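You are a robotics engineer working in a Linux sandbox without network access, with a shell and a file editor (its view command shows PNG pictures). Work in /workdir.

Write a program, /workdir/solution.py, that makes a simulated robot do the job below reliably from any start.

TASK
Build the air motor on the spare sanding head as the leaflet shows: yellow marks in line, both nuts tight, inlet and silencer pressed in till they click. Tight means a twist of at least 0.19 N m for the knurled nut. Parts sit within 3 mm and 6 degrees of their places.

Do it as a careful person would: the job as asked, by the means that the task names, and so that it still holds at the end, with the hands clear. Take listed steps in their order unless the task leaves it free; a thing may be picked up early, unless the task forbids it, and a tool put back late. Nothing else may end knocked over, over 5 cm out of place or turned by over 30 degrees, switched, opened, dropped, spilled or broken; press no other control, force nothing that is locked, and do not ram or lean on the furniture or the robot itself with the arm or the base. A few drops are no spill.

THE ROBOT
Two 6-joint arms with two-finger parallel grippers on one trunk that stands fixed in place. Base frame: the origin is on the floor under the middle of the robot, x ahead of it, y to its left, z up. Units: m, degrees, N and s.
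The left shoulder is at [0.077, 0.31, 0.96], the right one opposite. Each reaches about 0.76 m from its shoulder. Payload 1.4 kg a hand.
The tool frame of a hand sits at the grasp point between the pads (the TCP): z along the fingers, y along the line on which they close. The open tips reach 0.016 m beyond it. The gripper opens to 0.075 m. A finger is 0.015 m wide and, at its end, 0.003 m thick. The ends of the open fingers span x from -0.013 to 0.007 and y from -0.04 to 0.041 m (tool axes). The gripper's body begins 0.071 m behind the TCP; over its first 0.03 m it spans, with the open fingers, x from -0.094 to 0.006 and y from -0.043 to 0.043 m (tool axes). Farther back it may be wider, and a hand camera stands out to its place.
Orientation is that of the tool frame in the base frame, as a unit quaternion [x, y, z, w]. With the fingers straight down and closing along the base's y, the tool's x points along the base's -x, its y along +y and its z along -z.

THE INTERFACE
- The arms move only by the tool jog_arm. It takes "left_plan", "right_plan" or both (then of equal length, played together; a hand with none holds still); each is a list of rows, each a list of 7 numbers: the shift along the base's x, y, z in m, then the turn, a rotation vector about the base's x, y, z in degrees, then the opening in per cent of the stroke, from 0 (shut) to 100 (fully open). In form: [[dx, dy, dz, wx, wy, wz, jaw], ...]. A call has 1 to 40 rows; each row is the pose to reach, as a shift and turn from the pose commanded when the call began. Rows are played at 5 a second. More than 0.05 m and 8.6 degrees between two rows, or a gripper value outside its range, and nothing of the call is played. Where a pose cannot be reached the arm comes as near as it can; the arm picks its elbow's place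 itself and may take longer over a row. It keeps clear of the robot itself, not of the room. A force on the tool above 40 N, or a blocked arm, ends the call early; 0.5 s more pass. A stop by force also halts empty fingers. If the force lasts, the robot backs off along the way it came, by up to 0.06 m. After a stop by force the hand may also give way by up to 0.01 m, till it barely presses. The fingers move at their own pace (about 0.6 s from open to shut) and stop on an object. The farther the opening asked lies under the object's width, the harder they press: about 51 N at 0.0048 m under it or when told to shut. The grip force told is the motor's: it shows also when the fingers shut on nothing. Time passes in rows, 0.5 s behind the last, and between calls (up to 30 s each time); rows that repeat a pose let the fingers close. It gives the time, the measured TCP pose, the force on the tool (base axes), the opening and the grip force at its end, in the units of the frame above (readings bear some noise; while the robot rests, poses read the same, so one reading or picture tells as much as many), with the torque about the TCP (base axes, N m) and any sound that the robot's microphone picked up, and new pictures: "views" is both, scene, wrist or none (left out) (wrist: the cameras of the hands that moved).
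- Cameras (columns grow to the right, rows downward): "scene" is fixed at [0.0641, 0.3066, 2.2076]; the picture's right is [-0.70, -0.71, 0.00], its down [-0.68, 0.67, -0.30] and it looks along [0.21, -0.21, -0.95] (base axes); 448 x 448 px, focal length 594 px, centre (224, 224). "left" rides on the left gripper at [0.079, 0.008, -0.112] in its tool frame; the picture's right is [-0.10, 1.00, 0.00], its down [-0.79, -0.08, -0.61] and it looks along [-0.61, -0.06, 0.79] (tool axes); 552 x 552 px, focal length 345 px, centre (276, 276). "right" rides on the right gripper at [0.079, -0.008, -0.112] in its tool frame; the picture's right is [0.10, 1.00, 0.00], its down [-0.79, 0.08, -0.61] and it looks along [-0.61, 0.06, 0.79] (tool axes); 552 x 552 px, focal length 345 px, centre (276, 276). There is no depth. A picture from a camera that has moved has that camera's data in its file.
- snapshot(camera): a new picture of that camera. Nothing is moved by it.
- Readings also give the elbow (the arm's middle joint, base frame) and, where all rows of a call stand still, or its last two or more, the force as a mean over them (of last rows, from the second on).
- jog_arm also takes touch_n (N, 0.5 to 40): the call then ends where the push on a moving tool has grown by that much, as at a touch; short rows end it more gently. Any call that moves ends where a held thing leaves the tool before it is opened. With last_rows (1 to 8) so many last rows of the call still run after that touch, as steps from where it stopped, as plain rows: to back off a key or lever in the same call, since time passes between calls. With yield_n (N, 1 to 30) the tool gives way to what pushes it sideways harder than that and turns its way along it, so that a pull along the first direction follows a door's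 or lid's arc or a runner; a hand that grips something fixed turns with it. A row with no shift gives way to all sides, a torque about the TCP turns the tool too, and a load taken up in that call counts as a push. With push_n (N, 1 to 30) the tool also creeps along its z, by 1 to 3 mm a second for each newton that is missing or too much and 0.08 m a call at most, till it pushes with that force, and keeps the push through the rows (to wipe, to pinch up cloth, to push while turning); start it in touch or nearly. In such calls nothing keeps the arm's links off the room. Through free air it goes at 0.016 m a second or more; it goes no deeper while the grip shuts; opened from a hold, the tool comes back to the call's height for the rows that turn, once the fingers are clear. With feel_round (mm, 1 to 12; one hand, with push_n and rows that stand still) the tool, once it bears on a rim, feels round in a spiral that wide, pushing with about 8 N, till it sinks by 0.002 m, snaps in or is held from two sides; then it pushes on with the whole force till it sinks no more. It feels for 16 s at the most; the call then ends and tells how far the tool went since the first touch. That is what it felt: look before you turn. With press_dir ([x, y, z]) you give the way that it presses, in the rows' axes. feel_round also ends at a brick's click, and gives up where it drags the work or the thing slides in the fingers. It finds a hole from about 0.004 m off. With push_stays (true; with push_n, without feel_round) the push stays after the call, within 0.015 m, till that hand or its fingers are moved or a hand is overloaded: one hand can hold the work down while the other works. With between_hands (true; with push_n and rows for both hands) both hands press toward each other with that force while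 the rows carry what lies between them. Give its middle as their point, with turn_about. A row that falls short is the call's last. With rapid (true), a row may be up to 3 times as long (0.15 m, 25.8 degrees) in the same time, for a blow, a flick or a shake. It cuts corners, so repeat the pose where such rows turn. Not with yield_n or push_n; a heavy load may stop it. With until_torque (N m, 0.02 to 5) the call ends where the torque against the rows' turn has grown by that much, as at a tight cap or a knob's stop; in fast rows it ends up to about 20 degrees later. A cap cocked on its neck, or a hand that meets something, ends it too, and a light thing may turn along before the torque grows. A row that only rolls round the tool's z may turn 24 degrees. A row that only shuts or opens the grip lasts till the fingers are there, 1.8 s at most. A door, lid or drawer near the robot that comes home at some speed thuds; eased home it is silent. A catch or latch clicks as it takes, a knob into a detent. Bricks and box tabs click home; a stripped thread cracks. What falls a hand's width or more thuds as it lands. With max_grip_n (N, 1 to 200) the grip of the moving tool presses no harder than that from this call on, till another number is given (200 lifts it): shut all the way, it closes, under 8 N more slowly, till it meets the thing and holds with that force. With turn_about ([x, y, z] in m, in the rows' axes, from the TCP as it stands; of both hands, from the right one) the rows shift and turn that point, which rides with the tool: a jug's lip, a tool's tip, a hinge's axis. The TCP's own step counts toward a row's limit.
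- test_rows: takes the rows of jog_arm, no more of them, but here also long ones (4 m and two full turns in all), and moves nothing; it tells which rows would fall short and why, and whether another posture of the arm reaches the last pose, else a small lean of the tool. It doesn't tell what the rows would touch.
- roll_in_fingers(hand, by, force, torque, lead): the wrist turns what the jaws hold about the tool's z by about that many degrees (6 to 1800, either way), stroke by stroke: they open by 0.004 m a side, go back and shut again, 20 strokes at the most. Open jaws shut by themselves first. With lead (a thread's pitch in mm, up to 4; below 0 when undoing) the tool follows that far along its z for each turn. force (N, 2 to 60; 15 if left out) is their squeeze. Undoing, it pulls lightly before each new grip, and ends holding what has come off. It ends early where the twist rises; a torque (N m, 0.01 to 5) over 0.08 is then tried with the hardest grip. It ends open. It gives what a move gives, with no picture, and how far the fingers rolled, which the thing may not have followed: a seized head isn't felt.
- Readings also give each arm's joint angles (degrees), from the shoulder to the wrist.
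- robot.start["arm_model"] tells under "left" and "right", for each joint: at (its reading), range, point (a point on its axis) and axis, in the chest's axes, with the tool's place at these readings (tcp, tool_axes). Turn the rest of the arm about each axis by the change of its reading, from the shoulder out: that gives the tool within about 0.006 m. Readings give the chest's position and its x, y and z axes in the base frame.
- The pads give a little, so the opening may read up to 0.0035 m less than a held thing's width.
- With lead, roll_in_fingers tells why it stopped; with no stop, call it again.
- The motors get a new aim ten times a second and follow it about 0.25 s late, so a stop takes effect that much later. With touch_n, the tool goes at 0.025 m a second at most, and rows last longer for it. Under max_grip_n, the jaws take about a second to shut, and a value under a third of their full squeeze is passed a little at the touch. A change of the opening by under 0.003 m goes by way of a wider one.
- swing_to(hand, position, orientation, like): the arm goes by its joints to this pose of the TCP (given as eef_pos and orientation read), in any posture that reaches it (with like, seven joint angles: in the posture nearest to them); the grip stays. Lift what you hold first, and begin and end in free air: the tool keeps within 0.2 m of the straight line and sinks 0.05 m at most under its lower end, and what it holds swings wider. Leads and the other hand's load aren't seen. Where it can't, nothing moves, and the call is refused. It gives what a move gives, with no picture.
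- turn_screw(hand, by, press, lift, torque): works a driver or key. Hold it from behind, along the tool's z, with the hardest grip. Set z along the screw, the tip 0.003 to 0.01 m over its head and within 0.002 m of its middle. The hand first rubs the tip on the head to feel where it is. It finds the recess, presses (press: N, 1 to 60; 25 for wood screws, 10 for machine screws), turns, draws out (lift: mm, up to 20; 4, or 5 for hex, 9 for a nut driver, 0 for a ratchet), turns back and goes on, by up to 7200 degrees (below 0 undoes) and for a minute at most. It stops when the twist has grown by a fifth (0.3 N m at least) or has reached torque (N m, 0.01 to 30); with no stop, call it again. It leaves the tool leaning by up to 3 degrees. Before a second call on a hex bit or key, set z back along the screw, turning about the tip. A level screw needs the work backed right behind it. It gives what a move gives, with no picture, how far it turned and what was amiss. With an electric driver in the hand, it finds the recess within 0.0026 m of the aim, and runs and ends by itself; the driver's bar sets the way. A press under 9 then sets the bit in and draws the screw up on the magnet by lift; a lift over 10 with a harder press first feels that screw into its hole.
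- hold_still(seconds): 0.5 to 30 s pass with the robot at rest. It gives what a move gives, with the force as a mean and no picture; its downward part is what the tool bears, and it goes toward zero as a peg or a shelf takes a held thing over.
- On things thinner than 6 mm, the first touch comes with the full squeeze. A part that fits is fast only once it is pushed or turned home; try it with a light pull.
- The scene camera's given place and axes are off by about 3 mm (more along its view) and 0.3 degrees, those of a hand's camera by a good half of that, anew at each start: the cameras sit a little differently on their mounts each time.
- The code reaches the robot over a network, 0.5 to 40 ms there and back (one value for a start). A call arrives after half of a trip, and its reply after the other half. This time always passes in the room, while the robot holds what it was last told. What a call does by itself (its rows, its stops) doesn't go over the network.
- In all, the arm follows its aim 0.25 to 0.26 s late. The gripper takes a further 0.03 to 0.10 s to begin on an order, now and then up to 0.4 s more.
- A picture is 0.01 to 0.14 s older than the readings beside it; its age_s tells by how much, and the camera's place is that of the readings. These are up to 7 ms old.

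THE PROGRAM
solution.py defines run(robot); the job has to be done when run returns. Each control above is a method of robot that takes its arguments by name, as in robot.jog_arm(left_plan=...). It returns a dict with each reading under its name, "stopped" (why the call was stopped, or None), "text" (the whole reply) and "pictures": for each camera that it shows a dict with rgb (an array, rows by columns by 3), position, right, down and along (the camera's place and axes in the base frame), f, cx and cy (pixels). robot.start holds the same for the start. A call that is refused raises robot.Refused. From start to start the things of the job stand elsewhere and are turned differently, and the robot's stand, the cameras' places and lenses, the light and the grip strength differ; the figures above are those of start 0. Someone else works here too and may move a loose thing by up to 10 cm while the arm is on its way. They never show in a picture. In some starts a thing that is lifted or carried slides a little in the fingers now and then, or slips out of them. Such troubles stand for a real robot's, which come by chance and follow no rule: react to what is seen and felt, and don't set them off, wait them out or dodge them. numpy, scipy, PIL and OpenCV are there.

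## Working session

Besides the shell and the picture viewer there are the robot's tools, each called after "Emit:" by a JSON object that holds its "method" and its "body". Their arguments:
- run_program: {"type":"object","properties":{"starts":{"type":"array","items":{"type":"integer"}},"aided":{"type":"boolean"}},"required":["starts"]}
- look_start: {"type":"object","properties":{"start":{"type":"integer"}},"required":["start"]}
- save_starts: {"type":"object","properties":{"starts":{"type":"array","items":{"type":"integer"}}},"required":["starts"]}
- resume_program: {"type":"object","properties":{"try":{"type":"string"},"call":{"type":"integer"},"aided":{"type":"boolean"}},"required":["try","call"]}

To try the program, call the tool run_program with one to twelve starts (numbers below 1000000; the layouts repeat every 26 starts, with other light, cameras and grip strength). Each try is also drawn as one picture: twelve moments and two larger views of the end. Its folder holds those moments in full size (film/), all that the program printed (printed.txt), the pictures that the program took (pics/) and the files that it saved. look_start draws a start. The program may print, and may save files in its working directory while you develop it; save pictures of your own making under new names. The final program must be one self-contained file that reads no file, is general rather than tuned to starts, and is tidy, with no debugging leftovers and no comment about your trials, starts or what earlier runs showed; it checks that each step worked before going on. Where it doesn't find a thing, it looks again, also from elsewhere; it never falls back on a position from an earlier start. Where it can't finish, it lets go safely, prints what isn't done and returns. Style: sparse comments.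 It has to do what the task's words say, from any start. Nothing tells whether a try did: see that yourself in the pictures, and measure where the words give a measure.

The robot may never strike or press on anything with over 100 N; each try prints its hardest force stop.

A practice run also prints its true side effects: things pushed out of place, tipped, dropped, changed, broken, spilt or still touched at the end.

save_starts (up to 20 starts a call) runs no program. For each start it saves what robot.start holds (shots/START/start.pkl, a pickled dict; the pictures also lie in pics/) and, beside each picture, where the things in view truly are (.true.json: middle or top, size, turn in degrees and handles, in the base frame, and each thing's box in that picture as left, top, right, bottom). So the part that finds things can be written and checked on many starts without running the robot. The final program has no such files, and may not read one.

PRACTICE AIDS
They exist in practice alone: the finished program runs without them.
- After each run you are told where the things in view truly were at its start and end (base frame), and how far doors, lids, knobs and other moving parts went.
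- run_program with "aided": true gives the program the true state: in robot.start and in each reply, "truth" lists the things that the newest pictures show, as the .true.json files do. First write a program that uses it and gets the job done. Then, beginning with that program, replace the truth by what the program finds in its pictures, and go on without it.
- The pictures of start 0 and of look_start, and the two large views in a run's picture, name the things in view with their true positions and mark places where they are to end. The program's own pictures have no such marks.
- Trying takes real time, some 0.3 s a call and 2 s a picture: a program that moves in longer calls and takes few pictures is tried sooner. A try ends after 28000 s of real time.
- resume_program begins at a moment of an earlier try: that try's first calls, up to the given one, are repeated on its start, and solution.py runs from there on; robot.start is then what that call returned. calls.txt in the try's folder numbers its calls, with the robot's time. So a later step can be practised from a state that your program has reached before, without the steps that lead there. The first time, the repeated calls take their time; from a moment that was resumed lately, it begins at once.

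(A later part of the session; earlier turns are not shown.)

```bash
cd /workdir; cat src/a_geometry.py src/b_shapes.py src/c_parts.py
```

```text
"""Builds the air motor on the sanding head, step by step as the leaflet shows."""
import collections
import functools
import itertools

import cv2
import numpy as np
from scipy.spatial import ConvexHull, cKDTree
from scipy.spatial.transform import Rotation

cv2.setNumThreads(1)

MM = 1e-3
DEG = np.pi / 180
TABLE_Z = 0.74
SIDE = {"left": 1, "right": -1}
UP = np.array([0.0, 0.0, 1.0])


class Failure(Exception):
    """A step did not work out."""


class Lost(Failure):
    """A part is not where it should be."""


# ---------------------------------------------------------------- geometry

def norm(v):
    return np.linalg.norm(v, axis=-1)


def unit(v):
    return v / np.maximum(norm(v), 1e-12)[..., None]


def wrap(angle, period=2 * np.pi):
    return (angle + period / 2) % period - period / 2


def shift(x=0.0, y=0.0, z=0.0):
    T = np.eye(4)
    T[:3, 3] = x, y, z
    return T


def rot_x(a):
    c, s = np.cos(a), np.sin(a)
    return np.array([[1, 0, 0, 0], [0, c, -s, 0], [0, s, c, 0], [0, 0, 0, 1.0]])


def rot_y(a):
    c, s = np.cos(a), np.sin(a)
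    return np.array([[c, 0, s, 0], [0, 1, 0, 0], [-s, 0, c, 0], [0, 0, 0, 1.0]])


def rot_z(a):
    c, s = np.cos(a), np.sin(a)
    return np.array([[c, -s, 0, 0], [s, c, 0, 0], [0, 0, 1, 0], [0, 0, 0, 1.0]])


def pose(position, rotation):
    T = shift(*position)
    T[:3, :3] = rotation
    return T


def inv(T):
    return pose(-T[:3, :3].T @ T[:3, 3], T[:3, :3].T)


def apply(T, points):
    return np.asarray(points) @ T[:3, :3].T + T[:3, 3]


def turn(rotvec):
    return cv2.Rodrigues(np.asarray(rotvec, float))[0]


def nudged(T, d):
    return pose(T[:3, 3] + d[:3], turn(d[3:]) @ T[:3, :3])


def turned_about(T, pivot, rotvec):
    R = turn(rotvec)
    return pose(pivot + R @ (T[:3, 3] - pivot), R @ T[:3, :3])


def gap(A, B):
    """The shift and turn, in base axes, that lead from pose B to pose A."""
    return np.r_[A[:3, 3] - B[:3, 3], Rotation.from_matrix(A[:3, :3] @ B[:3, :3].T).as_rotvec()]


def yaw_of(T):
    return np.arctan2(T[1, 0], T[0, 0])


def upright(T):
    return shift(*T[:3, 3]) @ rot_z(yaw_of(T))


def tilt_of(T):
    return np.arccos(np.clip(T[2, 2], -1, 1))


def flat_distance(A, B):
    return norm(A[:2, 3] - B[:2, 3])


# ---------------------------------------------------------------- kinematics

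UPPER_ARM, FOREARM, WRIST_LINK = 0.264, np.hypot(0.06, 0.245), 0.074
ELBOW_BEND = np.arctan2(0.06, 0.245)
TCP_OFFSET = np.array([0.044, 0.0, 0.1663])
DOWN = rot_y(np.pi)
COMMAND_LOW = np.array([-105, -40, 24, -87, -86, -117]) * DEG
COMMAND_HIGH = np.array([103, 116, 163, 86, 85, 116]) * DEG
JOINT_LOW = np.array([-100, -35, 32, -82, -82, -113]) * DEG
JOINT_HIGH = np.array([100, 113, 160, 83, 82, 113]) * DEG
LINK_MASS = np.array([1.2, 0.9, 0.45, 0.95])


def arm_base(hand):
    return np.array([0.06, 0.3 * SIDE[hand], 0.96])


def chain(hand, q):
    """A point on each joint's axis, the axes, and the tool's pose."""
    yawed = rot_z(q[0])
    out, across = yawed[:3, 0], yawed[:3, 1]
    shoulder = arm_base(hand) + 0.02 * out
    elbow = shoulder + UPPER_ARM * (np.sin(q[1]) * out + np.cos(q[1]) * UP)
    slope = q[1] + q[2] - ELBOW_BEND
    wrist = elbow + FOREARM * (np.sin(slope) * out + np.cos(slope) * UP)
    link = yawed @ rot_y(q[1] + q[2] + q[3] - np.pi)
    knuckle = wrist - WRIST_LINK * link[:3, 2]
    T = link @ rot_x(q[4]) @ rot_z(q[5]) @ DOWN
    T[:3, 3] = knuckle + T[:3, :3] @ TCP_OFFSET
    points = np.array([arm_base(hand), shoulder, elbow, wrist, knuckle, knuckle])
    return points, np.array([UP, across, across, across, link[:3, 0], -T[:3, 2]]), T


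def forward(hand, q):
    return chain(hand, q)[2]


def jacobian(hand, q, point=None):
    points, axes, T = chain(hand, q)
    return np.vstack([np.cross(axes, (T[:3, 3] if point is None else point) - points).T, axes.T])


def inverse(hand, T):
    """Joint angles for a tool pose; a pose out of reach gives a straight elbow."""
    knuckle = T[:3, 3] - T[:3, :3] @ TCP_OFFSET - arm_base(hand)
    yaw = np.arctan2(knuckle[1], knuckle[0])
    M = rot_z(-yaw) @ T @ DOWN
    pitch = np.arctan2(M[0, 2], M[2, 2])
    r = np.hypot(knuckle[0], knuckle[1]) - 0.02 + WRIST_LINK * np.sin(pitch)
    z = knuckle[2] + WRIST_LINK * np.cos(pitch)
    c = min(1.0, max(-1.0, (r * r + z * z - UPPER_ARM ** 2 - FOREARM ** 2) / (2 * UPPER_ARM * FOREARM)))
    bend = np.arccos(c)
    lean = np.arctan2(r, z) - np.arctan2(FOREARM * np.sin(bend), UPPER_ARM + FOREARM * c)
    return np.array([yaw, lean, bend + ELBOW_BEND, pitch + np.pi - lean - bend - ELBOW_BEND,
                     -np.arcsin(min(1.0, max(-1.0, M[1, 2]))), np.arctan2(M[1, 0], M[1, 1])])


def gravity_torque(hand, q):
    points, axes, T = chain(hand, q)
    centres = np.vstack([(points[1:4] + points[2:5]) / 2, points[4] + 0.055 * T[:3, 2]])
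    torque = np.zeros(6)
    for j in range(1, 5):
        lever = LINK_MASS[j - 1:] @ (centres[j - 1:] - points[j])
        torque[j] = 9.81 * (axes[j, 1] * lever[0] - axes[j, 0] * lever[1])
    return torque
# ---------------------------------------------------------------- shapes

class Prism:
    """An upright prism over a rounded rectangle. Sizes are given in millimetres.

    edges names what a camera can follow: the top rim (t), the bottom rim (b), the sides (s).
    """

    def __init__(self, half_x, half_y, radius, z0, z1, x=0, y=0, yaw=0, edges="tbs", solid=True):
        self.core = np.array([half_x - radius, half_y - radius]) * MM
        self.radius, self.z0, self.z1 = radius * MM, z0 * MM, z1 * MM
        self.frame = shift(x * MM, y * MM) @ rot_z(yaw * DEG)
        self.into = inv(self.frame)
        self.edges, self.solid = edges, solid

    def flat_gap(self, local):
        d = np.abs(local[..., :2]) - self.core
        return norm(np.maximum(d, 0)) + np.minimum(d.max(-1), 0) - self.radius

    def distance(self, points):
        local = apply(self.into, points)
        flat = self.flat_gap(local)
        high = np.maximum(self.z0 - local[:, 2], local[:, 2] - self.z1)
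        return np.hypot(np.maximum(flat, 0), np.maximum(high, 0)) + np.minimum(np.maximum(flat, high), 0)

    def hides(self, eye, points, grow):
        start = apply(self.into, points)
        ray = apply(self.into, eye) - start
        rise = np.where(np.abs(ray[:, 2]) < 1e-9, 1e-9, ray[:, 2])
        ends = (np.array([[self.z0 - grow], [self.z1 + grow]]) - start[:, 2]) / rise
        near, far = np.maximum(ends.min(0), 0), np.minimum(ends.max(0), 1)
        speed = np.maximum(norm(ray[:, :2]), 1e-9)
        closest = -(start[:, :2] * ray[:, :2]).sum(1) / speed ** 2
        spread = np.linspace(-1, 1, 11)[:, None] * norm(self.core) / speed if self.core.any() else np.zeros((1, 1))
        steps = np.clip(closest + spread, near, far)
        return (near < far) & (self.flat_gap(start + steps[..., None] * ray).min(0) < grow)

    def outline(self, spacing):
        """Points round the prism with their outward normals."""
        points, normals = [], []
        for k, corner in enumerate(self.core * [[1, 1], [-1, 1], [-1, -1], [1, -1]]):
            count = max(int(self.radius * np.pi / 2 / spacing), 4 if self.radius > 1.5 * MM else 0)
            for a in (k + (np.arange(count) + 0.5) / max(count, 1)) * np.pi / 2:
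                normals.append([np.cos(a), np.sin(a), 0])
                points.append(np.r_[corner, 0] + self.radius * np.array(normals[-1]))
            a, length = (k + 1) * np.pi / 2, 2 * self.core[k % 2]
            normal, count = np.array([np.cos(a), np.sin(a), 0]), int(length / spacing)
            for t in (np.arange(count) + 0.5) / max(count, 1) * length:
                normals.append(normal)
                points.append(np.r_[corner, 0] + self.radius * normal + t * np.cross(UP, normal))
        return apply(self.frame, points), np.array(normals) @ self.frame[:3, :3].T

    def contour(self, eye, spacing):
        """Points on the two upright lines that bound the prism as seen from the eye."""
        eye = apply(self.into, eye)[:2]
        corners = self.core * [[1, 1], [-1, 1], [-1, -1], [1, -1]]
        rays = corners - eye
        if self.flat_gap(eye) < 2 * MM:
            return np.zeros((0, 3))
        bearing = np.arctan2(rays[:, 1], rays[:, 0])
        spread = np.arcsin(self.radius / norm(rays))
        count = max(2, int((self.z1 - self.z0) / spacing))
        heights = self.z0 + (np.arange(count) + 0.8) / (count + 0.6) * (self.z1 - self.z0)
        points = []
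        for way in (1, -1):
            k = np.argmax(way * wrap(bearing - bearing[0]) + spread)
            a = bearing[k] + way * (spread[k] + np.pi / 2)
            points += [[*(corners[k] + self.radius * np.array([np.cos(a), np.sin(a)])), z] for z in heights]
        return apply(self.frame, points)


def disc(radius, z0, z1, x=0, y=0, edges="tbs"):
    return Prism(radius, radius, radius, z0, z1, x, y, edges=edges)


def ring(radius, z, x=0, y=0, face="t"):
    return Prism(radius, radius, radius, z, z, x, y, edges=face, solid=False)


class Shape:
    """A rigid thing made of prisms; lines are further edges, each (from, to, normal of its face).

    With a tint, a direction in colour space, only the outline counts, where that tint falls off outward.
    """

    def __init__(self, prisms, spacing=2.0, lines=(), tint=None):
        self.prisms, self.spacing, self.tint = prisms, spacing * MM, tint
        self.solids = [p for p in prisms if p.solid]
        rows = [np.zeros((0, 12))]
        for p in prisms:
            for name, z, cap in (("t", p.z1, UP), ("b", p.z0, -UP)):
                if name in p.edges:
                    points, normals = p.outline(self.spacing)
                    caps = np.tile(cap, (len(points), 1))
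                    rows.append(np.hstack([points + z * UP, np.cross(UP, normals), caps, normals if p.solid else caps]))
        for a, b, normal in lines:
            a, b = np.array(a) * MM, np.array(b) * MM
            count = max(2, int(norm(b - a) / self.spacing))
            rows.append([np.r_[a + (b - a) * (i + 0.5) / count, unit(b - a), normal, normal] for i in range(count)])
        self.rims = np.vstack(rows)
        self.centre = self.rims[:, :3].mean(0) if len(self.rims) else np.zeros(3)
        self.height = max((p.z1 for p in self.solids), default=0)
        self.reach = max((norm(p.frame[:2, 3]) + norm(p.core) + p.radius for p in self.solids), default=0)

    def distance(self, points):
        return np.min([p.distance(points) for p in self.solids], axis=0)

    def hides(self, eye, points, grow):
        hidden = np.zeros(len(points), bool)
        for p in self.solids:
            hidden |= p.hides(eye, points, grow)
        return hidden

    def edges(self, eye):
        """Points and tangents of the edges that can be seen from the eye, in the shape's frame."""
        towards = unit(eye - self.rims[:, :3])
        cap, side = (towards * self.rims[:, 6:9]).sum(1), (towards * self.rims[:, 9:]).sum(1)
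        facing = np.maximum(cap, side) > 0.08
        if self.tint is not None and self.solids:
            facing &= cap * side < 0
        sides = np.vstack([np.zeros((0, 3))] + [p.contour(eye, self.spacing) for p in self.prisms if "s" in p.edges])
        points = np.vstack([self.rims[facing, :3], sides])
        tangents = np.vstack([self.rims[facing, 3:6], np.tile(UP, (len(sides), 1))])
        seen = ~self.hides(eye, points, -0.15 * MM)
        return points[seen], tangents[seen]

    def cloud(self):
        """Points all over the surface."""
        spacing, parts = min(1.6 * self.spacing, self.spacing + 2 * MM), []
        for p in self.solids:
            points = p.outline(spacing)[0]
            parts += [points + z * UP for z in np.linspace(p.z0, p.z1, 2 + int((p.z1 - p.z0) / spacing))]
            grid = np.array(list(itertools.product(*(np.arange(-h, h, spacing) for h in p.core + p.radius), [p.z1])))
            parts.append(apply(p.frame, grid[p.flat_gap(grid) < -0.3 * spacing]))
        points = np.vstack(parts)
        return points[self.distance(points + 0.1 * MM * UP) > -0.05 * MM]


class Hulls:
    """A body made of convex pieces, each given by its corners."""

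    def __init__(self, pieces):
        self.pieces, self.corners = pieces, np.vstack(pieces)
        planes = [np.unique(ConvexHull(corners).equations.round(6), axis=0) for corners in pieces]
        self.planes, self.first = np.vstack(planes), np.cumsum([0] + [len(p) for p in planes[:-1]])

    def heights(self, points):
        return points @ self.planes[:, :3].T + self.planes[:, 3]

    def distance(self, points):
        return np.maximum.reduceat(self.heights(points), self.first, axis=1).min(1)

    def hides(self, eye, points, grow):
        here, there = self.heights(points) - grow - MM, self.heights(eye) - grow - MM
        crossing = here / np.where(here == there, 1e-12, here - there)
        enters = np.maximum.reduceat(np.where(here > 0, np.where(there < 0, crossing, 2), 0), self.first, axis=1)
        leaves = np.minimum.reduceat(np.where(there > 0, np.where(here < 0, crossing, -1), 1), self.first, axis=1)
        return (enters < leaves).any(1)
# ---------------------------------------------------------------- the things on the table

SEAT, STUD_TOP, STUD_Y = 70, 151, 36
SCREWS = np.array([[86 * x, 86 * y, 16.3] for x, y in ((1, 1), (1, -1), (-1, -1), (-1, 1))]
                  + [[84 * np.cos(a * DEG), 84 * np.sin(a * DEG), 40.3] for a in (0, 120, 240)]) * MM
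BROWN = np.array([1.0, -1.4, 0.4], np.float32)


def slab(height, hole=4.7):
    holes = [ring(hole, z, 0, y, face) for y in (STUD_Y, -STUD_Y) for z, face in ((height, "t"), (0, "b"))]
    return [Prism(28.8, 46.8, 14.3, 0.1, height - 0.1)] + holes


def rotor_slots(z, normal):
    lines = []
    for k in range(5):
        a, b, c, d = apply(rot_z(72 * k * DEG), [[19.5, 1.9, z], [8.8, 1.9, z], [8.8, -1.9, z], [19.5, -1.9, z]])
        lines += [(a, b, normal), (b, c, normal), (c, d, normal)]
    return lines


STUDS = Shape([p for y in (STUD_Y, -STUD_Y) for p in (disc(3.95, SEAT, STUD_TOP - 2, 0, y, "s"), ring(2.6, STUD_TOP, 0, y))])
HEAD = Shape(
    [Prism(99.7, 99.7, 14, 0, 9.9, edges="t"), disc(74, 10, 36, edges=""), disc(64, 36, 48, edges=""),
     disc(50, 48, 58.5, edges="t"), Prism(28.8, 46.8, 14.3, 58.5, SEAT, edges="t"),
     Prism(30, 13, 1, 38, 66, 59, -49, -40, edges=""), ring(13.3, SEAT)]
    + [Prism(13, 8, 0.1, 10, 35, 81 * np.cos(a * DEG), 81 * np.sin(a * DEG), a, edges="") for a in (0, 120, 240)]
    + STUDS.prisms, 4)

SHAPES = {
    "bearing": Shape([disc(12.85, 0.2, 7.8)] + [ring(r, z, face=face) for r in (10.85, 7.4) for z, face in ((7.8, "t"), (0.2, "b"))]),
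    "shaft": Shape([disc(4.8, 2, 68, edges="s"), disc(3.7, 0, 70, edges="tb")]),
    "plate": Shape(slab(10) + [ring(5.8, 10), ring(5.8, 0, face="b")], 3),
    "rotor": Shape([disc(19.85, 0, 29.8), ring(5.5, 29.8), ring(5.5, 0, face="b")], 2, rotor_slots(29.8, UP) + rotor_slots(0, -UP)),
    "cylinder": Shape(slab(30, 4.5) + [ring(22.95, 30, 2.1), ring(22.95, 0, 2.1, face="b")], 3),
    "vane": Shape([Prism(5.3, 1.45, 0.3, 0, 29.8)], 1.2, tint=BROWN),
    "cover": Shape(slab(16, 4.9) + [disc(8.2, 16, 26.5, 16), disc(8.2, 16, 26.5, -16),
                                    ring(4.3, 26.6, 16), ring(4.3, 26.6, -16)], 3),
    "washer": Shape([disc(8.5, 0, 1.8, edges="t"), ring(4.5, 1.8), ring(4.5, 0, face="b")], 1.5),
    "nut": Shape([disc(12.1, 5, 18), disc(8, 0, 5, edges="b"), ring(4.2, 18)]),
    "inlet": Shape([disc(3.9, 0, 12, edges="s"), disc(7.5, 12, 26, edges="bs"), disc(5.5, 26, 40, edges="s"),
                    disc(4.2, 40, 44, edges="t"), ring(2.7, 44)], 1.5),
    "silencer": Shape([disc(3.9, 0, 12, edges="s"), disc(7.9, 12, 47.5)], 1.5),
    "block": Shape([Prism(85, 27.5, 0.1, 0, 18, 0, 22.5), Prism(85, 22.5, 0.1, 0, 28, 0, -27.5)], 5),
    "board": Shape([Prism(62.5, 45, 0.1, 0, 8, -37.5), Prism(37.5, 45, 0.1, 0, 21, 62.5)]
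                   + [p for y in (22, -22) for p in (Prism(22, 4, 0.1, 8, 16, -68, y, edges="t"), ring(5, 21, 62, y))], 5),
}
ROUND = ("bearing", "shaft", "washer", "nut", "inlet", "silencer")
FITTINGS = ("inlet", "silencer")
TIPPY = ("shaft", "vane") + FITTINGS
ROTOR_TOP = Shape([ring(19.85, 29.8), ring(5.5, 29.8)], 1.2, rotor_slots(29.8, UP))


# ---------------------------------------------------------------- the hand

FULL_OPENING = 0.075
FINGERTIP = np.array([0, 0, 16 * MM])
# Sections of a finger: z, front x, back x, thickness at the front and at the back.
FINGER = [(15.5, 6, -6.8, 2.7, 2.7), (-12, 6, -28, 7.7, 5), (-52, 6, -75, 22.5, 10)]
FINGER_OUTLINE = Shape([], 1.0, [(np.multiply(a, [1, side, 1]), np.multiply(b, [1, side, 1]), (1, 0, 0)) for side in (1, -1) for a, b in (
    ((5.5, 44.34, -9.1), (5.5, 40.33, 13.4)), ((5.5, 37.5, 14.9), (5.5, 39.5, 14.9)),
    ((1.5, 37.5, 14.9), (-6.5, 37.5, 14.9)), ((-9.95, 37.5, 10.9), (-28.7, 37.5, -15.1)))])


def box(xs, ys, zs):
    return np.array(list(itertools.product(xs, ys, zs))) * MM


@functools.lru_cache(None)
def hand_at(half_millimetres):
    half, pieces = half_millimetres / 4, []
    for side, sections in itertools.product((1, -1), zip(FINGER, FINGER[1:])):
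        pieces.append(MM * np.array([[x, side * (half + y), z] for z, front, back, thick, thin in sections
                                     for x, y in ((front, 0), (front, thick), (back, 0), (back, thin))]))
    flanges = [box((-94, 6), (side * half, side * (half + 24)), (-52, -71)) for side in (1, -1)]
    return Hulls(pieces + flanges + [box((-94, 6), (-43, 43), (-71, -101))])


def hand_shape(opening):
    return hand_at(round(2 * opening / MM))
```

```bash
cd /workdir; cat src/d_vision.py src/f_head.py
```

```text
# ---------------------------------------------------------------- pictures

CAMERA_MOUNT = {
    "left": pose([0.079, 0.0077, -0.1125], turn([-0.4964, -0.5475, 1.6013])),
    "right": pose([0.079, -0.0077, -0.1125], turn([-0.5336, -0.4839, 1.4151])),
}


def sample(image, pixels):
    grid = pixels.astype(np.float32)
    return cv2.remap(image, grid[..., 0], grid[..., 1], cv2.INTER_LINEAR, borderMode=cv2.BORDER_REPLICATE)


def change(difference, tint):
    return norm(difference) if tint is None else np.sqrt(norm(difference) * np.maximum(2 * difference @ tint, 0))


class View:
    """A hand camera's picture, with the pose that the camera truly had."""

    def __init__(self, picture, camera, mount, opening):
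        self.rgb, self.focal = picture["rgb"], picture["f"]
        self.centre = np.array([picture["cx"], picture["cy"]]) - 0.5
        self.camera, self.mount, self.hand = camera, mount, hand_shape(opening)
        self.screens = []

    @property
    def tool(self):
        return self.camera @ inv(self.mount)

    def tones(self):
        return cv2.GaussianBlur(np.sqrt(self.rgb.astype(np.float32) + 8), (0, 0), 0.6)

    def clear(self):
        """The pixels that the camera's own hand leaves free."""
        mask = np.zeros(self.rgb.shape[:2], np.uint8)
        mask[3:-3, 3:-3] = 1
        for corners in self.hand.pieces + [box((-94, 8), (-47, 47), (-56, -88))]:
            hull = cv2.convexHull(np.round(np.clip(self.project(apply(self.tool, corners)), -3000, 3000)).astype(np.int32))
            cv2.fillConvexPoly(mask, hull, 0)
            cv2.polylines(mask, [hull], True, 0, 12)
        return mask > 0

    def project(self, points, camera=None):
        camera = self.camera if camera is None else camera
        local = (points - camera[:3, 3]) @ camera[:3, :3]
        return self.centre + self.focal * local[..., :2] / np.maximum(local[..., 2:], 1e-3)

    def rays(self, pixels):
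        flat = (np.asarray(pixels) - self.centre) / self.focal
        return unit(np.concatenate([flat, np.ones_like(flat[..., :1])], -1) @ self.camera[:3, :3].T)

    def on_level(self, pixels, z):
        rays = self.rays(pixels)
        return self.camera[:3, 3] + rays * (z - self.camera[2, 3]) / np.minimum(rays[..., 2:], -1e-3)

    def shows(self, points, of=None):
        seen = (np.abs(self.project(points) - self.centre) < self.centre - 3).all(1)
        for shape, T in ([(self.hand, self.tool)] if self.hand else []) + self.screens:
            if seen.any() and shape is not of:
                into = inv(T)
                seen[seen] = ~shape.hides(apply(into, self.camera[:3, 3]), apply(into, points[seen]), -0.2 * MM)
        return seen

    def edges(self, shape, T):
        """The shape's edge points in sight (its own frame), their pixels and their normals in the picture."""
        local, tangents = shape.edges(apply(inv(T), self.camera[:3, 3]))
        seen = self.shows(apply(T, local), shape)
        local, tangents = local[seen], tangents[seen]
        pixels = self.project(apply(T, local))
        along = unit(self.project(apply(T, local + 1e-4 * tangents)) - pixels)
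        normals = along[:, ::-1] * [1, -1]
        outward = ((pixels - self.project(apply(T, shape.centre))) * normals).sum(1, keepdims=True) >= 0
        return local, pixels, np.where(outward, normals, -normals)

    def contrast(self, pixels, normals, offsets, tint):
        """How sharply the picture changes across each edge, at offsets along its normal."""
        along = normals[:, None, ::-1] * [1, -1]
        line = pixels[:, None] + offsets[:, None] * normals[:, None]
        a, b, c, d = (sample(self.tones, line + i * 0.6 * normals[:, None] + j * along)
                      for i, j in ((1, 0.7), (1, -0.7), (-1, 0.7), (-1, -0.7)))
        return np.maximum(change(c + d - a - b, tint) / 2.4 - 0.25 * norm(a - b + c - d), 0)

    def find_edges(self, pixels, normals, reach, tint=None):
        """For each edge point the offset of the likeliest edge near it, and how far to trust that."""
        offsets = np.arange(-np.ceil(2 * reach) - 1, np.ceil(2 * reach) + 2) / 2
        strength = self.contrast(pixels, normals, offsets, tint)
        left, middle, right = strength[:, :-2], strength[:, 1:-1], strength[:, 2:]
        merit = np.sqrt(middle) * ((middle >= left) & (middle > right)) * np.exp(-0.8 * (offsets[1:-1] / reach) ** 2)
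        best = np.arange(len(pixels)), merit.argmax(1)
        fine = 0.25 * (left[best] - right[best]) / np.minimum(left[best] + right[best] - 2 * middle[best], -1e-6)
        trust = np.clip((middle[best] - 0.12) / 0.4, 0, 1) * (merit[best] > 0)
        return offsets[1:-1][best[1]] + np.clip(fine, -0.3, 0.3), trust

    def colours(self, points):
        """Colours at those of the points that are in sight."""
        points = points[self.shows(points)]
        if not len(points):
            return np.zeros((0, 3))
        return sample(self.rgb, self.project(points)[None])[0].astype(float)


def edge_scores(views, shape, T, moves):
    """How well the shape's edges lie on edges of the pictures after each move (x, y, z, yaw)."""
    total, count = np.zeros(len(moves)), 0
    for view in views:
        local, _, normals = view.edges(shape, T)
        if len(local) < 6:
            continue
        stride = 1 + len(local) // 120
        arms, normals = local[::stride] @ T[:3, :3].T, normals[::stride]
        points = T[:3, 3] + moves[:, None, :3] + arms + moves[:, None, 3:] * np.cross(UP, arms)
        pixels, along = view.project(points), normals[:, ::-1] * [1, -1]
        across, lengthwise = (sample(view.tones, pixels - d) - sample(view.tones, pixels + d) for d in (normals, along))
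        strength = np.maximum(change(across, shape.tint) - 1.2 * norm(lengthwise), 0)
        total += (strength / (strength + 0.8)).sum(1)
        count += len(arms)
    return total / max(count, 1)


def search(views, shape, T, radius, step):
    """The best level shift of the shape within the radius, and its score."""
    ticks = np.arange(-int(radius / step), int(radius / step) + 1) * step
    moves = np.array([(x, y, 0, 0) for x in ticks for y in ticks if np.hypot(x, y) <= radius])
    scores = edge_scores(views, shape, T, moves)
    best = np.argmax(scores * (1 - 0.1 * (norm(moves) / radius) ** 2))
    return shift(*moves[best, :3]) @ T, scores[best]


def pixel_jacobian(view, points, pivot):
    """How the points' pixels move when they shift and turn about the pivot."""
    R = view.camera[:3, :3]
    local = (points - view.camera[:3, 3]) @ R
    slopes = view.focal / local[:, 2, None, None] * (R.T[:2] - (local[:, :2] / local[:, 2:])[:, :, None] * R.T[2])
    return np.concatenate([slopes, np.cross((points - pivot)[:, None], slopes)], axis=2)


class Fit:
    """A shape's pose fitted to edges. The columns of freedom span how far it may lie from the guess."""

    def __init__(self, views, shape, guess, freedom, reaches=(4, 3, 2, 1.5), start=None, marks=None):
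        self.pose = guess if start is None else start
        x = np.linalg.lstsq(freedom, gap(self.pose, guess), rcond=None)[0]
        self.support, self.count, information = 0.0, 0, np.eye(len(x))
        for reach in reaches:
            J, error, trust = self.measure(views, shape, reach, marks)
            self.count = len(error)
            if self.count < 6:
                break
            J, step = J @ freedom, np.zeros(len(x))
            for scale in (reach / 2, reach / 3, reach / 4):
                weight = trust / (1 + ((error - J @ step) / scale) ** 2) ** 1.5
                information = J.T @ (weight[:, None] * J) + np.eye(len(x))
                step = np.linalg.solve(information, J.T @ (weight * error) - x)
            x = x + step
            self.pose = nudged(guess, freedom @ x)
            self.support = np.mean(np.minimum(2 * trust, 1) * (np.abs(error - J @ step) < 0.9))
        self.covariance = freedom @ np.linalg.inv(information) @ freedom.T
        self.surprise = norm(x)

    def measure(self, views, shape, reach, marks):
        rows, pivot = [np.zeros((0, 8))], self.pose[:3, 3]
        for view in views:
            local, pixels, normals = view.edges(shape, self.pose)
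            if len(local):
                J = np.einsum("ni,nij->nj", normals, pixel_jacobian(view, apply(self.pose, local), pivot))
                rows.append(np.column_stack([J, *view.find_edges(pixels, normals, reach, shape.tint)]))
        if marks:
            points = apply(self.pose, [point for point, _ in marks])
            error = np.array([pixel for _, pixel in marks]) - views[0].project(points)
            J = pixel_jacobian(views[0], points, pivot).reshape(-1, 6)
            rows.append(np.column_stack([J, error.ravel(), np.full(len(J), 40.0)]))
        rows = np.vstack(rows)
        return rows[:, :6], rows[:, 6], rows[:, 7]


def spread(level, height, tilt, yaw):
    """Freedom of a pose, in millimetres and degrees."""
    return np.diag([level * MM, level * MM, height * MM, tilt * DEG, tilt * DEG, yaw * DEG]) + 1e-9 * np.eye(6)
# ---------------------------------------------------------------- the head as a landmark

def dark_spots(view, radii=(2.5, 3.5, 5)):
    """Pixels that are dark inside a bright ring, the clearest first."""
    grey = view.tones.mean(2)
    best = np.zeros_like(grey)
    for r in radii:
        soft = cv2.GaussianBlur(grey, (0, 0), r / 6)
        around = [cv2.warpAffine(soft, np.array([[1, 0, r * np.cos(a)], [0, 1, r * np.sin(a)]]), soft.shape[::-1],
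                                 borderMode=cv2.BORDER_REPLICATE) for a in np.arange(8) * np.pi / 4]
        best = np.maximum(best, np.partition(around, 1, axis=0)[1] - soft)
    rows, columns = np.nonzero((best == cv2.dilate(best, np.ones((9, 9)))) & (best > 0.8) & view.clear)
    order = np.argsort(-best[rows, columns])[:60]
    return np.column_stack([columns, rows])[order].astype(float)


def screw_marks(view, head, reach=3.0):
    """The screw sockets of the head that show near where they are expected: (point, pixel) each."""
    margin = int(reach * 4)
    ticks = np.arange(-15 - margin, 16 + margin) * 0.25 * MM
    patch = np.stack([*np.meshgrid(ticks, ticks), np.zeros((len(ticks), len(ticks)))], -1)
    radius = norm(patch[margin:-margin, margin:-margin])
    template = np.clip(radius / (1.4 * MM) - 1, 0, 1).astype(np.float32)
    inside = (radius < 3.8 * MM).astype(np.float32)
    rim = 4 * MM * np.array([[1, 0, 0], [-1, 0, 0], [0, 1, 0], [0, -1, 0]])
    eye, marks = apply(inv(head), view.camera[:3, 3]), []
    for screw in SCREWS:
        if not view.shows(apply(head, screw + rim)).all() or HEAD.hides(eye, screw + rim, 0).any():
            continue
        flat = sample(view.tones, view.project(apply(head, screw + patch))).mean(2)
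        match = np.nan_to_num(cv2.matchTemplate(flat, template, cv2.TM_CCOEFF_NORMED, mask=inside), posinf=0, neginf=0)
        v, u = np.unravel_index(match.argmax(), match.shape)
        if match[v, u] > 0.7 and 0 < min(u, v) and max(u, v) < 2 * margin:
            du, dv = ((a - c) / (2 * min(a + c - 2 * b, -1e-6)) for a, b, c in (match[v, u - 1:u + 2], match[v - 1:v + 2, u]))
            marks.append((screw, view.project(apply(head, screw + 0.25 * MM * np.array([u + du - margin, v + dv - margin, 0])))))
    return marks


def head_from_marks(view, head, marks):
    points, pixels = (np.array(column) for column in zip(*marks))
    freedom, x, guess = spread(40, 20, 4, 4), np.zeros(6), head
    for _ in range(4):
        J = pixel_jacobian(view, apply(head, points), head[:3, 3]).reshape(-1, 6) @ freedom
        error = (pixels - view.project(apply(head, points))).ravel()
        x = x + np.linalg.solve(J.T @ J + np.eye(6), J.T @ error - x)
        head = nudged(guess, freedom @ x)
    return head


def follow_head(view, head):
    """Fits the head where it shows within a few millimetres of the given pose."""
    marks = screw_marks(view, head, 4)
    if len(marks) < 3:
        return None
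    fit = Fit([view], HEAD, head_from_marks(view, head, marks), spread(5, 5, 2, 2), (4, 3), marks=marks)
    marks = screw_marks(view, fit.pose, 1.5)
    fit = Fit([view], HEAD, fit.pose, spread(5, 5, 2, 2), (2, 1.5), marks=marks)
    return fit if len(marks) >= 3 and fit.support > 0.7 else None


def recognise_head(view):
    """Finds the pattern of the seven screws without knowing where the head stands."""
    spots = dark_spots(view)
    if len(spots) < 5:
        return None
    guesses = []
    for i, j in itertools.combinations(range(len(SCREWS)), 2):
        a, b = (view.on_level(spots, TABLE_Z + SCREWS[k, 2])[:, :2] @ [1, 1j] for k in (i, j))
        first, second = SCREWS[[i, j], :2] @ [1, 1j]
        ratio = (b[None] - a[:, None]) / (second - first)
        for m, n in zip(*np.nonzero((np.abs(np.abs(ratio) - 1) < 0.12) & (np.abs(np.angle(ratio)) < 30 * DEG))):
            places = a[m] + ratio[m, n] * (SCREWS[:, :2] @ [1, 1j] - first)
            misses = norm(view.project(np.column_stack([places.real, places.imag, TABLE_Z + SCREWS[:, 2]]))[:, None] - spots)
            middle = places[:4].mean()
            guess = shift(middle.real, middle.imag, TABLE_Z) @ rot_z(np.angle(ratio[m, n]))
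            guesses.append((np.exp(-(misses.min(1) / 7) ** 2).sum(), guess, misses))
    for _, guess, misses in sorted(guesses, key=lambda g: -g[0])[:8]:
        head = head_from_marks(view, guess, [(s, spots[m.argmin()]) for s, m in zip(SCREWS, misses) if m.min() < 9])
        fit = follow_head(view, head)
        if fit:
            return fit
    return None
```

```bash
cd /workdir; cat src/e_arm.py src/g_room.py
```

```text
# ---------------------------------------------------------------- arms

# How far a command can lead a joint before friction yields: unloaded, and more for each N m.
FRICTION = np.array([0.32, 0.28, 0.3, 0.83, 0.85, 0.95]) * DEG
LOAD_FRICTION = np.array([0.133, 0.133, 0.133, 0.25, 0.25, 0.25]) * DEG
SAG = np.array([0, 0.029, 0.025, 0.1, 0.5, 0]) * DEG
FLEX = np.array([0.02, 0.02, 0.03, 0.35, 0.5, 0.35]) * DEG
JOINT_LAG = np.array([0.17, 0.1, 0.05, 0.1, 0.15, 0.18]) * DEG
JOINT_STIFFNESS = np.array([80.0, 80.0, 80.0, 10.0, 10.0, 10.0])
HOME_LEVERS = jacobian("left", np.array([0, 0, 90, 90, 0, 0]) * DEG)[:3]

# An arm's errors: joint offsets, flex per N m, shift and tilt of its base, shift and turn of its camera.
USUAL_ERRORS = np.r_[np.array([0, 0.1, -0.3, 0.5, 0, 0, 0, 0.04, 0.12, 0.35, 1.4, 0]) * DEG,
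                     0, 0, 0, 0, -0.7 * DEG, np.zeros(6)]
ERROR_SPREAD = np.r_[np.array([0.5, 0.25, 0.4, 3.5, 2, 3.5, 0, 0.01, 0.02, 0.08, 0.35, 0]) * DEG,
                     2.5 * MM, 2.5 * MM, MM, 0.35 * DEG, 0.3 * DEG, np.full(3, 1.6 * MM), np.full(3, 0.13 * DEG)]


class Arm:
    """One arm, driven in true joint angles: its reading errors and its friction are made up for."""

    def __init__(self, robot, hand):
        self.robot, self.hand, self.other, self.heard = robot, hand, None, []
        self.set_errors(np.zeros(len(USUAL_ERRORS)))
        self.sightings, self.seen_mount = [], None
        self.way, self.trim = np.zeros(6), np.zeros(3)
        self.force, self.force_point = np.zeros(3), np.zeros(3)
        self.opening, self.held, self.in_hand = FULL_OPENING, None, None
        self.note(robot.start)
        self.command = self.reading.copy()

    def set_errors(self, x):
        self.errors, e = x, USUAL_ERRORS + ERROR_SPREAD * x
        self.offset, self.flex = e[:6], e[6:12]
        stand = shift(*arm_base(self.hand))
        self.base = nudged(stand, np.r_[e[12:15] - HOME_LEVERS @ self.offset, e[15:17], 0]) @ inv(stand)
        self.into_base = inv(self.base)
        self.low = np.maximum(JOINT_LOW, COMMAND_LOW + self.offset + 2 * DEG)
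        self.high = np.minimum(JOINT_HIGH, COMMAND_HIGH + self.offset - 2 * DEG)
        self.mount = nudged(CAMERA_MOUNT[self.hand], e[17:])

    def forward(self, q):
        return self.base @ forward(self.hand, q)

    def inverse(self, T):
        return inverse(self.hand, self.into_base @ T)

    def margin(self, q):
        return np.minimum(q - self.low, self.high - q).min()

    def reach(self, T):
        """Joint angles that put the fingertips where T has them; the tool leans if it has to."""
        tip = apply(T, FINGERTIP)
        across = unit(np.cross(UP, tip - arm_base(self.hand)))
        tried = []
        for lean in sorted(np.arange(-45, 30, 1.5), key=abs):
            tried.append(self.inverse(turned_about(T, tip, across * lean * DEG)))
            if self.margin(tried[-1]) > -DEG:
                break
        return np.clip(max(tried, key=self.margin), self.low - DEG, self.high + DEG)

    def call(self, control, **arguments):
        reply = control(**arguments)
        self.note(reply)
        self.other.note(reply)
        self.heard += [line for line in reply["text"].splitlines() if line.startswith("heard")]

    def note(self, reply):
        """Takes in a reply; the joint readings are sharpened with the finer position reading."""
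        self.reply = reply
        side, j = SIDE[self.hand], np.array(reply[self.hand + "_joint angles"]) * DEG
        q = np.array([-side * j[0], j[1], j[3], j[4], side * (j[5] - np.pi / 2), side * j[6]])
        J = jacobian(self.hand, q)[:3]
        miss = np.array(reply[self.hand + "_eef_pos"]) - forward(self.hand, q)[:3, 3]
        self.reading = q + J.T @ np.linalg.solve(J @ J.T + 0.015 * np.eye(3), miss)
        self.width = reply[self.hand + "_width"]

    def error(self, q):
        return self.offset + self.flex * gravity_torque(self.hand, q) - FLEX * self.effort(q)

    def effort(self, q):
        """The joint torques that exert the wanted force."""
        if not self.force.any():
            return np.zeros(6)
        return self.force @ jacobian(self.hand, q, apply(forward(self.hand, q), self.force_point))[:3]

    def bias(self, q):
        """How far the command must lie from the joints to make up for sag and to exert the wanted force."""
        return self.effort(q) / JOINT_STIFFNESS - SAG * gravity_torque(self.hand, q)

    def band(self, q):
        return FRICTION + LOAD_FRICTION * np.abs(gravity_torque(self.hand, q) - self.effort(q))

    @property
    def strain(self):
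        """What the motors pull with beyond that bias, in units of their friction."""
        q = self.reading + self.offset
        return (self.command - self.bias(q) - self.reading) / self.band(q)

    @property
    def motor(self):
        """The readings less the play by which each link trails its motor."""
        return self.reading - JOINT_LAG * np.clip(self.strain, -1, 1)

    @property
    def q(self):
        return self.motor + self.error(self.reading + self.offset)

    @property
    def tool(self):
        return self.forward(self.q)

    def swing(self, q):
        self.command = q - self.error(q)
        T = forward(self.hand, self.command)
        self.call(self.robot.swing_to, hand=self.hand, position=T[:3, 3].tolist(),
                  orientation=Rotation.from_matrix(T[:3, :3]).as_quat().tolist())

    def pin_command(self):
        """After a stop the commanded pose is not known; this sets it to where the arm is."""
        self.way[:] = 0
        try:
            self.swing(self.reading + self.error(self.reading + self.offset))
        except self.robot.Refused:
            self.command = self.reading.copy()

    def play(self, commands, openings=None, **options):
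        """Plays joint commands as rows. Returns False if the robot stopped on the way."""
        openings = [self.opening] * len(commands) if openings is None else openings
        steps, last = [], self.command
        for command, opening in zip(commands, openings):
            command = np.clip(command, COMMAND_LOW, COMMAND_HIGH)
            steps += [(step, opening) for step in self.joint_path(last, command, 0.047, 8.2 * DEG)]
            last = command
        for first in range(0, len(steps), 40):
            part, origin, rows = steps[first:first + 40], forward(self.hand, self.command), []
            for command, opening in part:
                d = gap(forward(self.hand, command), origin)
                rows.append([*d[:3].tolist(), *(d[3:] / DEG).tolist(), float(np.clip(100 * opening / FULL_OPENING, 0, 100))])
            before = self.reading  #D
            self.call(self.robot.jog_arm, **{self.hand + "_plan": rows}, **options)
            trace(self, before, part, options)  #D
            self.command, self.opening = part[-1]
            if self.reply["stopped"] or "out of reach" in self.reply["text"]:
                log('STOP', self.reply["stopped"], [l for l in self.reply["text"].split("\n") if "reach" in l], level=0)  #D
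                slipped = self.held if "left the tool" in (self.reply["stopped"] or "") else None
                self.pin_command()
                self.other.pin_command()
                if slipped:
                    self.held = None
                    raise Lost(f"the {slipped.kind} slipped out of the fingers")
                return False
        return True

    def commands_for(self, path):
        """Commands that lead each joint by its friction, so that the arm itself runs along the path."""
        commands, last = [], self.q
        for q in path:
            self.way = np.clip(self.way + (q - last) / (0.12 * DEG), -1, 1)
            commands.append(self.resting_command(q) + self.way * (self.band(q) + JOINT_LAG))
            last = q
        return commands

    def follow(self, path, ease=False, **options):
        """Runs along the postures. With ease, the motors let off at the end and friction holds the arm."""
        begin, commands = self.q, self.commands_for(path)
        first_way = np.clip((path[0] - begin) / (0.12 * DEG), -1, 1)
        taut = self.reading + self.bias(begin) + 0.8 * first_way * self.band(begin)
        slack = commands[-1] - self.way * (self.band(path[-1]) + JOINT_LAG) * [0.3, 1, 1, 1, 1, 1]
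        return self.play([taut] + commands + commands[-1:] + [slack] * ease, **options)

    def go(self, goal, step=0.012, **options):
        return self.follow(self.line_path(self.tool, goal, step), **options)

    def land(self, goal, rise=14 * MM):
        """Comes down on the goal with every joint on the move, which leaves the least to friction.

        What it misses by is allowed for at the next landing.
        """
        aim = shift(*self.trim) @ goal
        tip, q = apply(aim, FINGERTIP), self.reach(aim)
        out = unit((tip - arm_base(self.hand)) * [1, 1, 0])
        twists = [DEG * (2 * (out - UP) + lean * np.cross(UP, out)) for lean in (0, -1.5, 1.5, -3, 3)]
        high = max((shift(z=14 * MM) @ turned_about(aim, tip, twist) for twist in twists),
                   key=lambda T: min(np.abs(self.reach(T) - q)[1:4].min(), 1.5 * DEG))
        stops = [self.tool] + [shift(z=rise - 14 * MM) @ high] * int(rise > 18 * MM) + [high]
        path = [step for a, b in zip(stops, stops[1:]) for step in self.line_path(a, b, 0.012)]
        self.follow(path + self.line_path(high, aim, 4.9 * MM), ease=True)
        miss = apply(goal, FINGERTIP) - apply(self.tool, FINGERTIP)
        self.trim = np.clip(self.trim + 0.65 * np.clip(miss, -4 * MM, 4 * MM), -6 * MM, 6 * MM)
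        log('   land', ((self.q - q) / DEG).round(2), (-miss / MM).round(1), 'q3', round(self.q[2] / DEG), level=2)  #D

    def grip(self, opening, squeeze=200):
        self.play([self.command] * 2, [opening] * 2, max_grip_n=squeeze)

    def shake(self):
        """Rocks the joints just beyond their friction, so that a part that binds can find its way."""
        centre = self.command - self.way * (self.band(self.q) + JOINT_LAG) * [1, 0, 1, 1, 1, 1]
        reach = self.band(self.q) * [1.2, 0, 0.9, 1.5, 1.5, 1.5]
        self.play([centre + reach * np.cos(k * np.pi / 3 + np.array([0, 0, 1.6, 1.6, 0, 3])) for k in range(12)] + [centre])
        self.way *= [0, 1, 0, 0, 0, 0]

    def rub(self, goal, radius, push, way=1):
        """Comes down on the goal and circles round it under a light push, so that a part finds its hole."""
        commands, weight = self.commands_for(self.line_path(self.tool, goal, 2 * MM)), self.force
        self.force = weight - push * UP
        radii = radius * np.interp(np.arange(32), (0, 20, 28, 31), (0.3, 1, 0.6, 0))
        spiral = radii * np.exp(0.9j * way * np.arange(32) + 1j * radius / MM)
        commands += self.commands_for([self.reach(shift(p.real, p.imag) @ goal) for p in spiral])
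        self.way[:] = 0
        self.play(commands[:1] + commands + [self.resting_command(self.reach(goal))])
        self.force = weight

    def resting_command(self, q):
        return q - self.error(q) + self.bias(q)

    def relax(self):
        self.way[:] = 0
        self.play([self.reading + self.bias(self.q)])

    def joint_path(self, start, goal, step=0.04, turn_step=7.5 * DEG):
        count = 1
        while True:
            path = [start + (goal - start) * i / count for i in range(count + 1)]
            poses = [forward(self.hand, q) for q in path]
            gaps = np.array([gap(a, b) for a, b in zip(poses[1:], poses)])
            excess = max(norm(gaps[:, :3]).max() / step, norm(gaps[:, 3:]).max() / turn_step)
            if excess <= 1:
                return path[1:]
            count = max(count + 1, int(count * excess))

    def line_path(self, start, goal, step):
        d = gap(goal, start)
        count = 1 + int(max(norm(d[:3]) / step, norm(d[3:]) / (6 * DEG)))
        return [self.reach(nudged(start, d * (i + 1) / count)) for i in range(count)]

    def view(self):
        view = View(self.robot.snapshot(camera=self.hand)["pictures"][self.hand], self.tool @ self.mount, self.mount, self.width)
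        view.arm, view.motor, view.opening = self, self.motor, self.width
        return view

    def camera_at(self, motor):
        return self.forward(motor + self.error(motor + self.offset)) @ self.mount

    def find_fingers(self, views):
        """Places the camera on the hand by the outline of the open fingers, dark in all the views."""
        view = views[0]
        picture = dict(rgb=np.max([v.rgb for v in views], axis=0), f=view.focal, cx=view.centre[0] + 0.5, cy=view.centre[1] + 0.5)
        view = View(picture, self.mount, self.mount, FULL_OPENING)
        view.hand = None
        start = search([view], FINGER_OUTLINE, np.eye(4), 4 * MM, 0.4 * MM)[0]
        fit = Fit([view], FINGER_OUTLINE, np.eye(4), spread(2, 2, 0, 0), start=start)
        if fit.support > 0.8:
            self.seen_mount = inv(fit.pose) @ self.mount

    def calibrate(self, head, head_spread):
        """Fits the arm's errors to its sightings of the head. Returns the head's pose."""
        weights = []
        for motor, _, covariance in self.sightings:
            J = jacobian(self.hand, motor, head[:3, 3])
            weights.append(np.linalg.cholesky(np.linalg.inv(2 * covariance + (0.06 * DEG) ** 2 * J @ J.T)).T)

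        def misses(x):
            self.set_errors(x[6:])
            place = nudged(head, head_spread @ x[:6])
            rows = [w @ gap(self.camera_at(motor) @ seen, place) for w, (motor, seen, _) in zip(weights, self.sightings)]
            if self.seen_mount is not None:
                rows.append(np.r_[(self.mount @ inv(self.seen_mount))[:3, 3] / (0.15 * MM), 0, 0, 0])
            return np.array(rows)

        x = np.r_[np.zeros(6), self.errors]
        for tolerance in (100, 20, 6, 6):
            r = misses(x)
            trust = 1 / np.sqrt(1 + (norm(r)[:, None] / tolerance) ** 2)
            J = np.array([((misses(x + 1e-4 * e) - r) * trust).ravel() / 1e-4 for e in np.eye(len(x))])
            x = x - np.linalg.solve(J @ J.T + np.eye(len(x)), J @ (r * trust).ravel() + x)
        self.misfit = np.median(norm(misses(x)))
        return nudged(head, head_spread @ x[:6])

    def twist(self, point):
        """The torque on the tool about the upright line through the point."""
        force, torque = (np.array(self.reply[self.hand + name]) for name in ("_force", "_ft_torque"))
        return (torque + np.cross(self.tool[:3, 3] - point, force))[2]
# ---------------------------------------------------------------- keeping clear of things

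# Balls round the hand's motor and camera, and coarser ones round its fingers: x, y, z and radius in the tool frame.
HAND_BALLS = np.array([[-44, 0, -115, 32], [-44, 0, -142, 32], [-44, 0, -170, 36], [15, 0, -135, 16], [45, 4, -135, 16],
                       [87, 8, -123, 31]]) * MM
FINGER_BALLS = np.array([[-3, 2, 4, 15], [-18, 8, -28, 28], [-20, 10, -70, 36], [-68, 10, -68, 36]]) * MM
# The beam that carries the arms, with the margin that the robot keeps from it: front, half width, bottom and top.
BEAM = 0.168, 0.445, 0.77, 0.882


class Thing:
    def __init__(self, kind, T, shape=None):
        self.kind, self.pose, self.shape = kind, T, shape or SHAPES[kind]
        self.built = False

    @property
    def middle(self):
        return apply(self.pose, self.shape.height / 2 * UP)

    @property
    def cloud(self):
        return apply(self.pose, self.shape.cloud)

    @property
    def guard(self):
        """The cloud, made wider for a fitting that stands free, as a touch would tip it over."""
        wide = 1.6 if self.kind in FITTINGS and not self.built and tilt_of(self.pose) < 0.5 else 1
        return apply(self.pose, self.shape.cloud * [wide, wide, 1])


def arm_balls(arm, q):
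    """The tool's pose, and the centres and radii of balls that cover the arm from the palm back."""
    points, axes, T = chain(arm.hand, q)
    _, shoulder, elbow, wrist, knuckle, _ = points
    centres = np.vstack([apply(T, HAND_BALLS[:, :3] * [1, SIDE[arm.hand], 1]), knuckle + 0.03 * axes[4], knuckle + 0.062 * axes[4],
                         wrist + 0.05 * axes[4], wrist + np.outer([0, 0.2, 0.4, 0.6, 0.8, 1], elbow - wrist), (elbow + shoulder) / 2])
    return arm.base @ T, apply(arm.base, centres), np.r_[HAND_BALLS[:, 3], 0.036, 0.04, 0.03, np.full(7, 0.045)]


def finger_balls(T, opening):
    centres = FINGER_BALLS[:, :3] + [0, opening / 2, 0]
    return apply(T, np.vstack([centres, centres * [1, -1, 1]])), np.tile(FINGER_BALLS[:, 3], 2)


def room_from_beam(T, hand):
    x, y, z = apply(T, np.vstack([hand.corners, HAND_BALLS[:, :3]])).T
    outside = np.column_stack([x - BEAM[0], np.abs(y) - BEAM[1], np.maximum(BEAM[2] - z, z - BEAM[3])])
    radii = np.r_[np.zeros(len(hand.corners)), np.minimum(HAND_BALLS[:, 3], 0.022)]
    return (norm(np.maximum(outside, 0)) + np.minimum(outside.max(1), 0) - radii).min()


class Space:
    """What one arm must keep clear of. Clearances are ratios: 1 is just enough for comfort, 0 is a touch."""

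    def __init__(self, arm, things, walls, other_postures):
        self.arm, self.walls, other = arm, walls, arm.other
        self.cloud = np.vstack([thing.guard for thing in things])
        self.tree = cKDTree(self.cloud, balanced_tree=False)
        self.focus, self.nearby = np.zeros(3), None
        self.other_centres, self.other_radii = np.zeros((1, 3)), np.zeros(1)
        for q in other_postures:
            T, centres, radii = arm_balls(other, q)
            fingers, finger_radii = finger_balls(T, max(other.opening, other.width))
            self.other_centres = np.vstack([self.other_centres, centres, fingers])
            self.other_radii = np.r_[self.other_radii, radii, finger_radii]

    def near(self, point):
        if norm(point - self.focus) > 0.03:
            self.focus, self.nearby = point, self.cloud[self.tree.query_ball_point(point, 0.19)]
        return self.nearby

    def clearance(self, q, opening, footing=False):
        """With footing, what lies lower than the fingertips may be as close to them as it likes."""
        T, centres, radii = arm_balls(self.arm, q)
        hand = hand_shape(opening)
        corners = apply(T, hand.corners)
        room = min((centres[:, 2] - radii).min(), corners[hand.corners[:, 2] < 0, 2].min() + 4 * MM) - TABLE_Z
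        if room < 0:
            return room / (9 * MM)
        room = min(room, (self.tree.query(centres, distance_upper_bound=0.09)[0] - radii).min())
        fingers, finger_radii = finger_balls(T, opening)
        own = np.vstack([centres[:8], fingers])
        room = min(room, norm(own[:, None] - [arm_base(self.arm.hand), centres[-1]]).min() - 0.1)
        if own[:, 0].min() < 0.27:
            room = min(room, room_from_beam(forward(self.arm.hand, q - self.arm.offset), hand))
        centres, radii = np.vstack([centres, fingers]), np.r_[radii, finger_radii]
        room = min(room, (centres[:, :2] @ self.walls[:, :2].T + self.walls[:, 2] - radii[:, None]).min(),
                   (norm(centres[:, None] - self.other_centres) - radii[:, None] - self.other_radii).min() - 18 * MM)
        ratio = min(room / (9 * MM), 4.0)
        if ratio < 0:
            return ratio
        points = self.near(T[:3, 3])
        local = (points - T[:3, 3]) @ T[:3, :3]
        close = (np.abs(local - [-0.044, 0, -0.042]) < [0.07, 0.045 + max(opening / 2, 0.02), 0.08]).all(1)
        if footing:
            close &= (points[:, 2] > corners[hand.corners[:, 2] > 0, 2].min() - 0.2 * MM) | (local[:, 2] < -0.02)
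        local = local[close]
        if len(local):
            ratio = min(ratio, (hand.distance(local) / (1.2 * MM + 0.035 * norm(local - FINGERTIP))).min())
        return ratio

    def comfort(self, T, opening):
        """How good a tool pose is for working in, by reach and clearance; 0 or less is impossible."""
        q = self.arm.inverse(T)
        margin = self.arm.margin(q) / DEG
        if margin < 0:
            return -1.0
        clear = self.clearance(q, opening, footing=True)
        steady = np.interp(q[2] / DEG, (35, 50, 62, 75), (0.45, 0.62, 0.88, 1))
        sight = apply(T, np.linspace(0.7 * FINGERTIP, self.arm.mount[:3, 3], 20)[3:-2])
        steady *= np.interp(self.tree.query(sight, distance_upper_bound=0.012)[0].min(), (4 * MM, 9 * MM), (0.7, 1))
        return steady * min(clear, 0.7 + margin / 6, 2.0) * (1 - 0.15 * np.exp(-margin / 12) - 0.1 * np.exp(-max(clear, 0) / 2))

    def passage(self, q, opening):
        """The clearance on the move, which takes in the fingertips and what they hold."""
        T = self.arm.forward(q)
        points = apply(T, FINGERTIP + np.outer([-0.5, 0.5], [0, opening, 0]))
        if self.arm.held:
            points = np.vstack([points, apply(T @ self.arm.in_hand, self.arm.held.shape.cloud[::7])])
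        room = min(self.tree.query(points, distance_upper_bound=0.04)[0].min(), points[:, 2].min() - TABLE_Z)
        return min(room / (9 * MM), self.clearance(q, opening))

    def route(self, start, goal, opening, leeway):
        """Postures that lead from start to goal, lifted as far as needed."""
        def raised(q, by):
            return self.arm.reach(shift(z=by) @ self.arm.forward(q)) if by else q

        def tightest(stops):
            worst = np.inf
            for a, b in zip(stops, stops[1:]):
                for q in self.arm.joint_path(a, b, 0.012):
                    tip = self.arm.forward(q)[:3, 3]
                    need = min(2.5, *(0.7 * min(c, 2.5) - 0.3 + norm((tip - end) / [0.02, 0.02, 0.08]) for c, end in ends))
                    worst = min(worst, self.passage(q, opening) - need)
            return worst

        ends = [(self.passage(q, opening), self.arm.forward(q)[:3, 3]) for q in (start, goal)]
        heights = np.array([end[2] for _, end in ends])
        ways = [[start, goal]]
        for level, tilt in ((heights.max(), 0), (heights.max() + 0.04, 0), (max(heights.max() + 0.06, 0.97), 0), (1.0, 0.25)):
            a, b = (raised(q, max(level - z, 0)) - [0, tilt, 0, 0, 0, 0] for q, z in zip((start, goal), heights))
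            ways += [[start, a, b, goal]] + [[start, a, posture(self.arm, *REST), b, goal]] * int(level >= 0.97)
        tried = []
        for stops in sorted(ways, key=len):
            tried.append((tightest(stops), stops))
            if tried[-1][0] >= 0:
                break
        worst, stops = max(tried, key=lambda t: t[0])
        if worst < -leeway:
            raise Failure(f"no free way for the {self.arm.hand} arm")
        return stops
```

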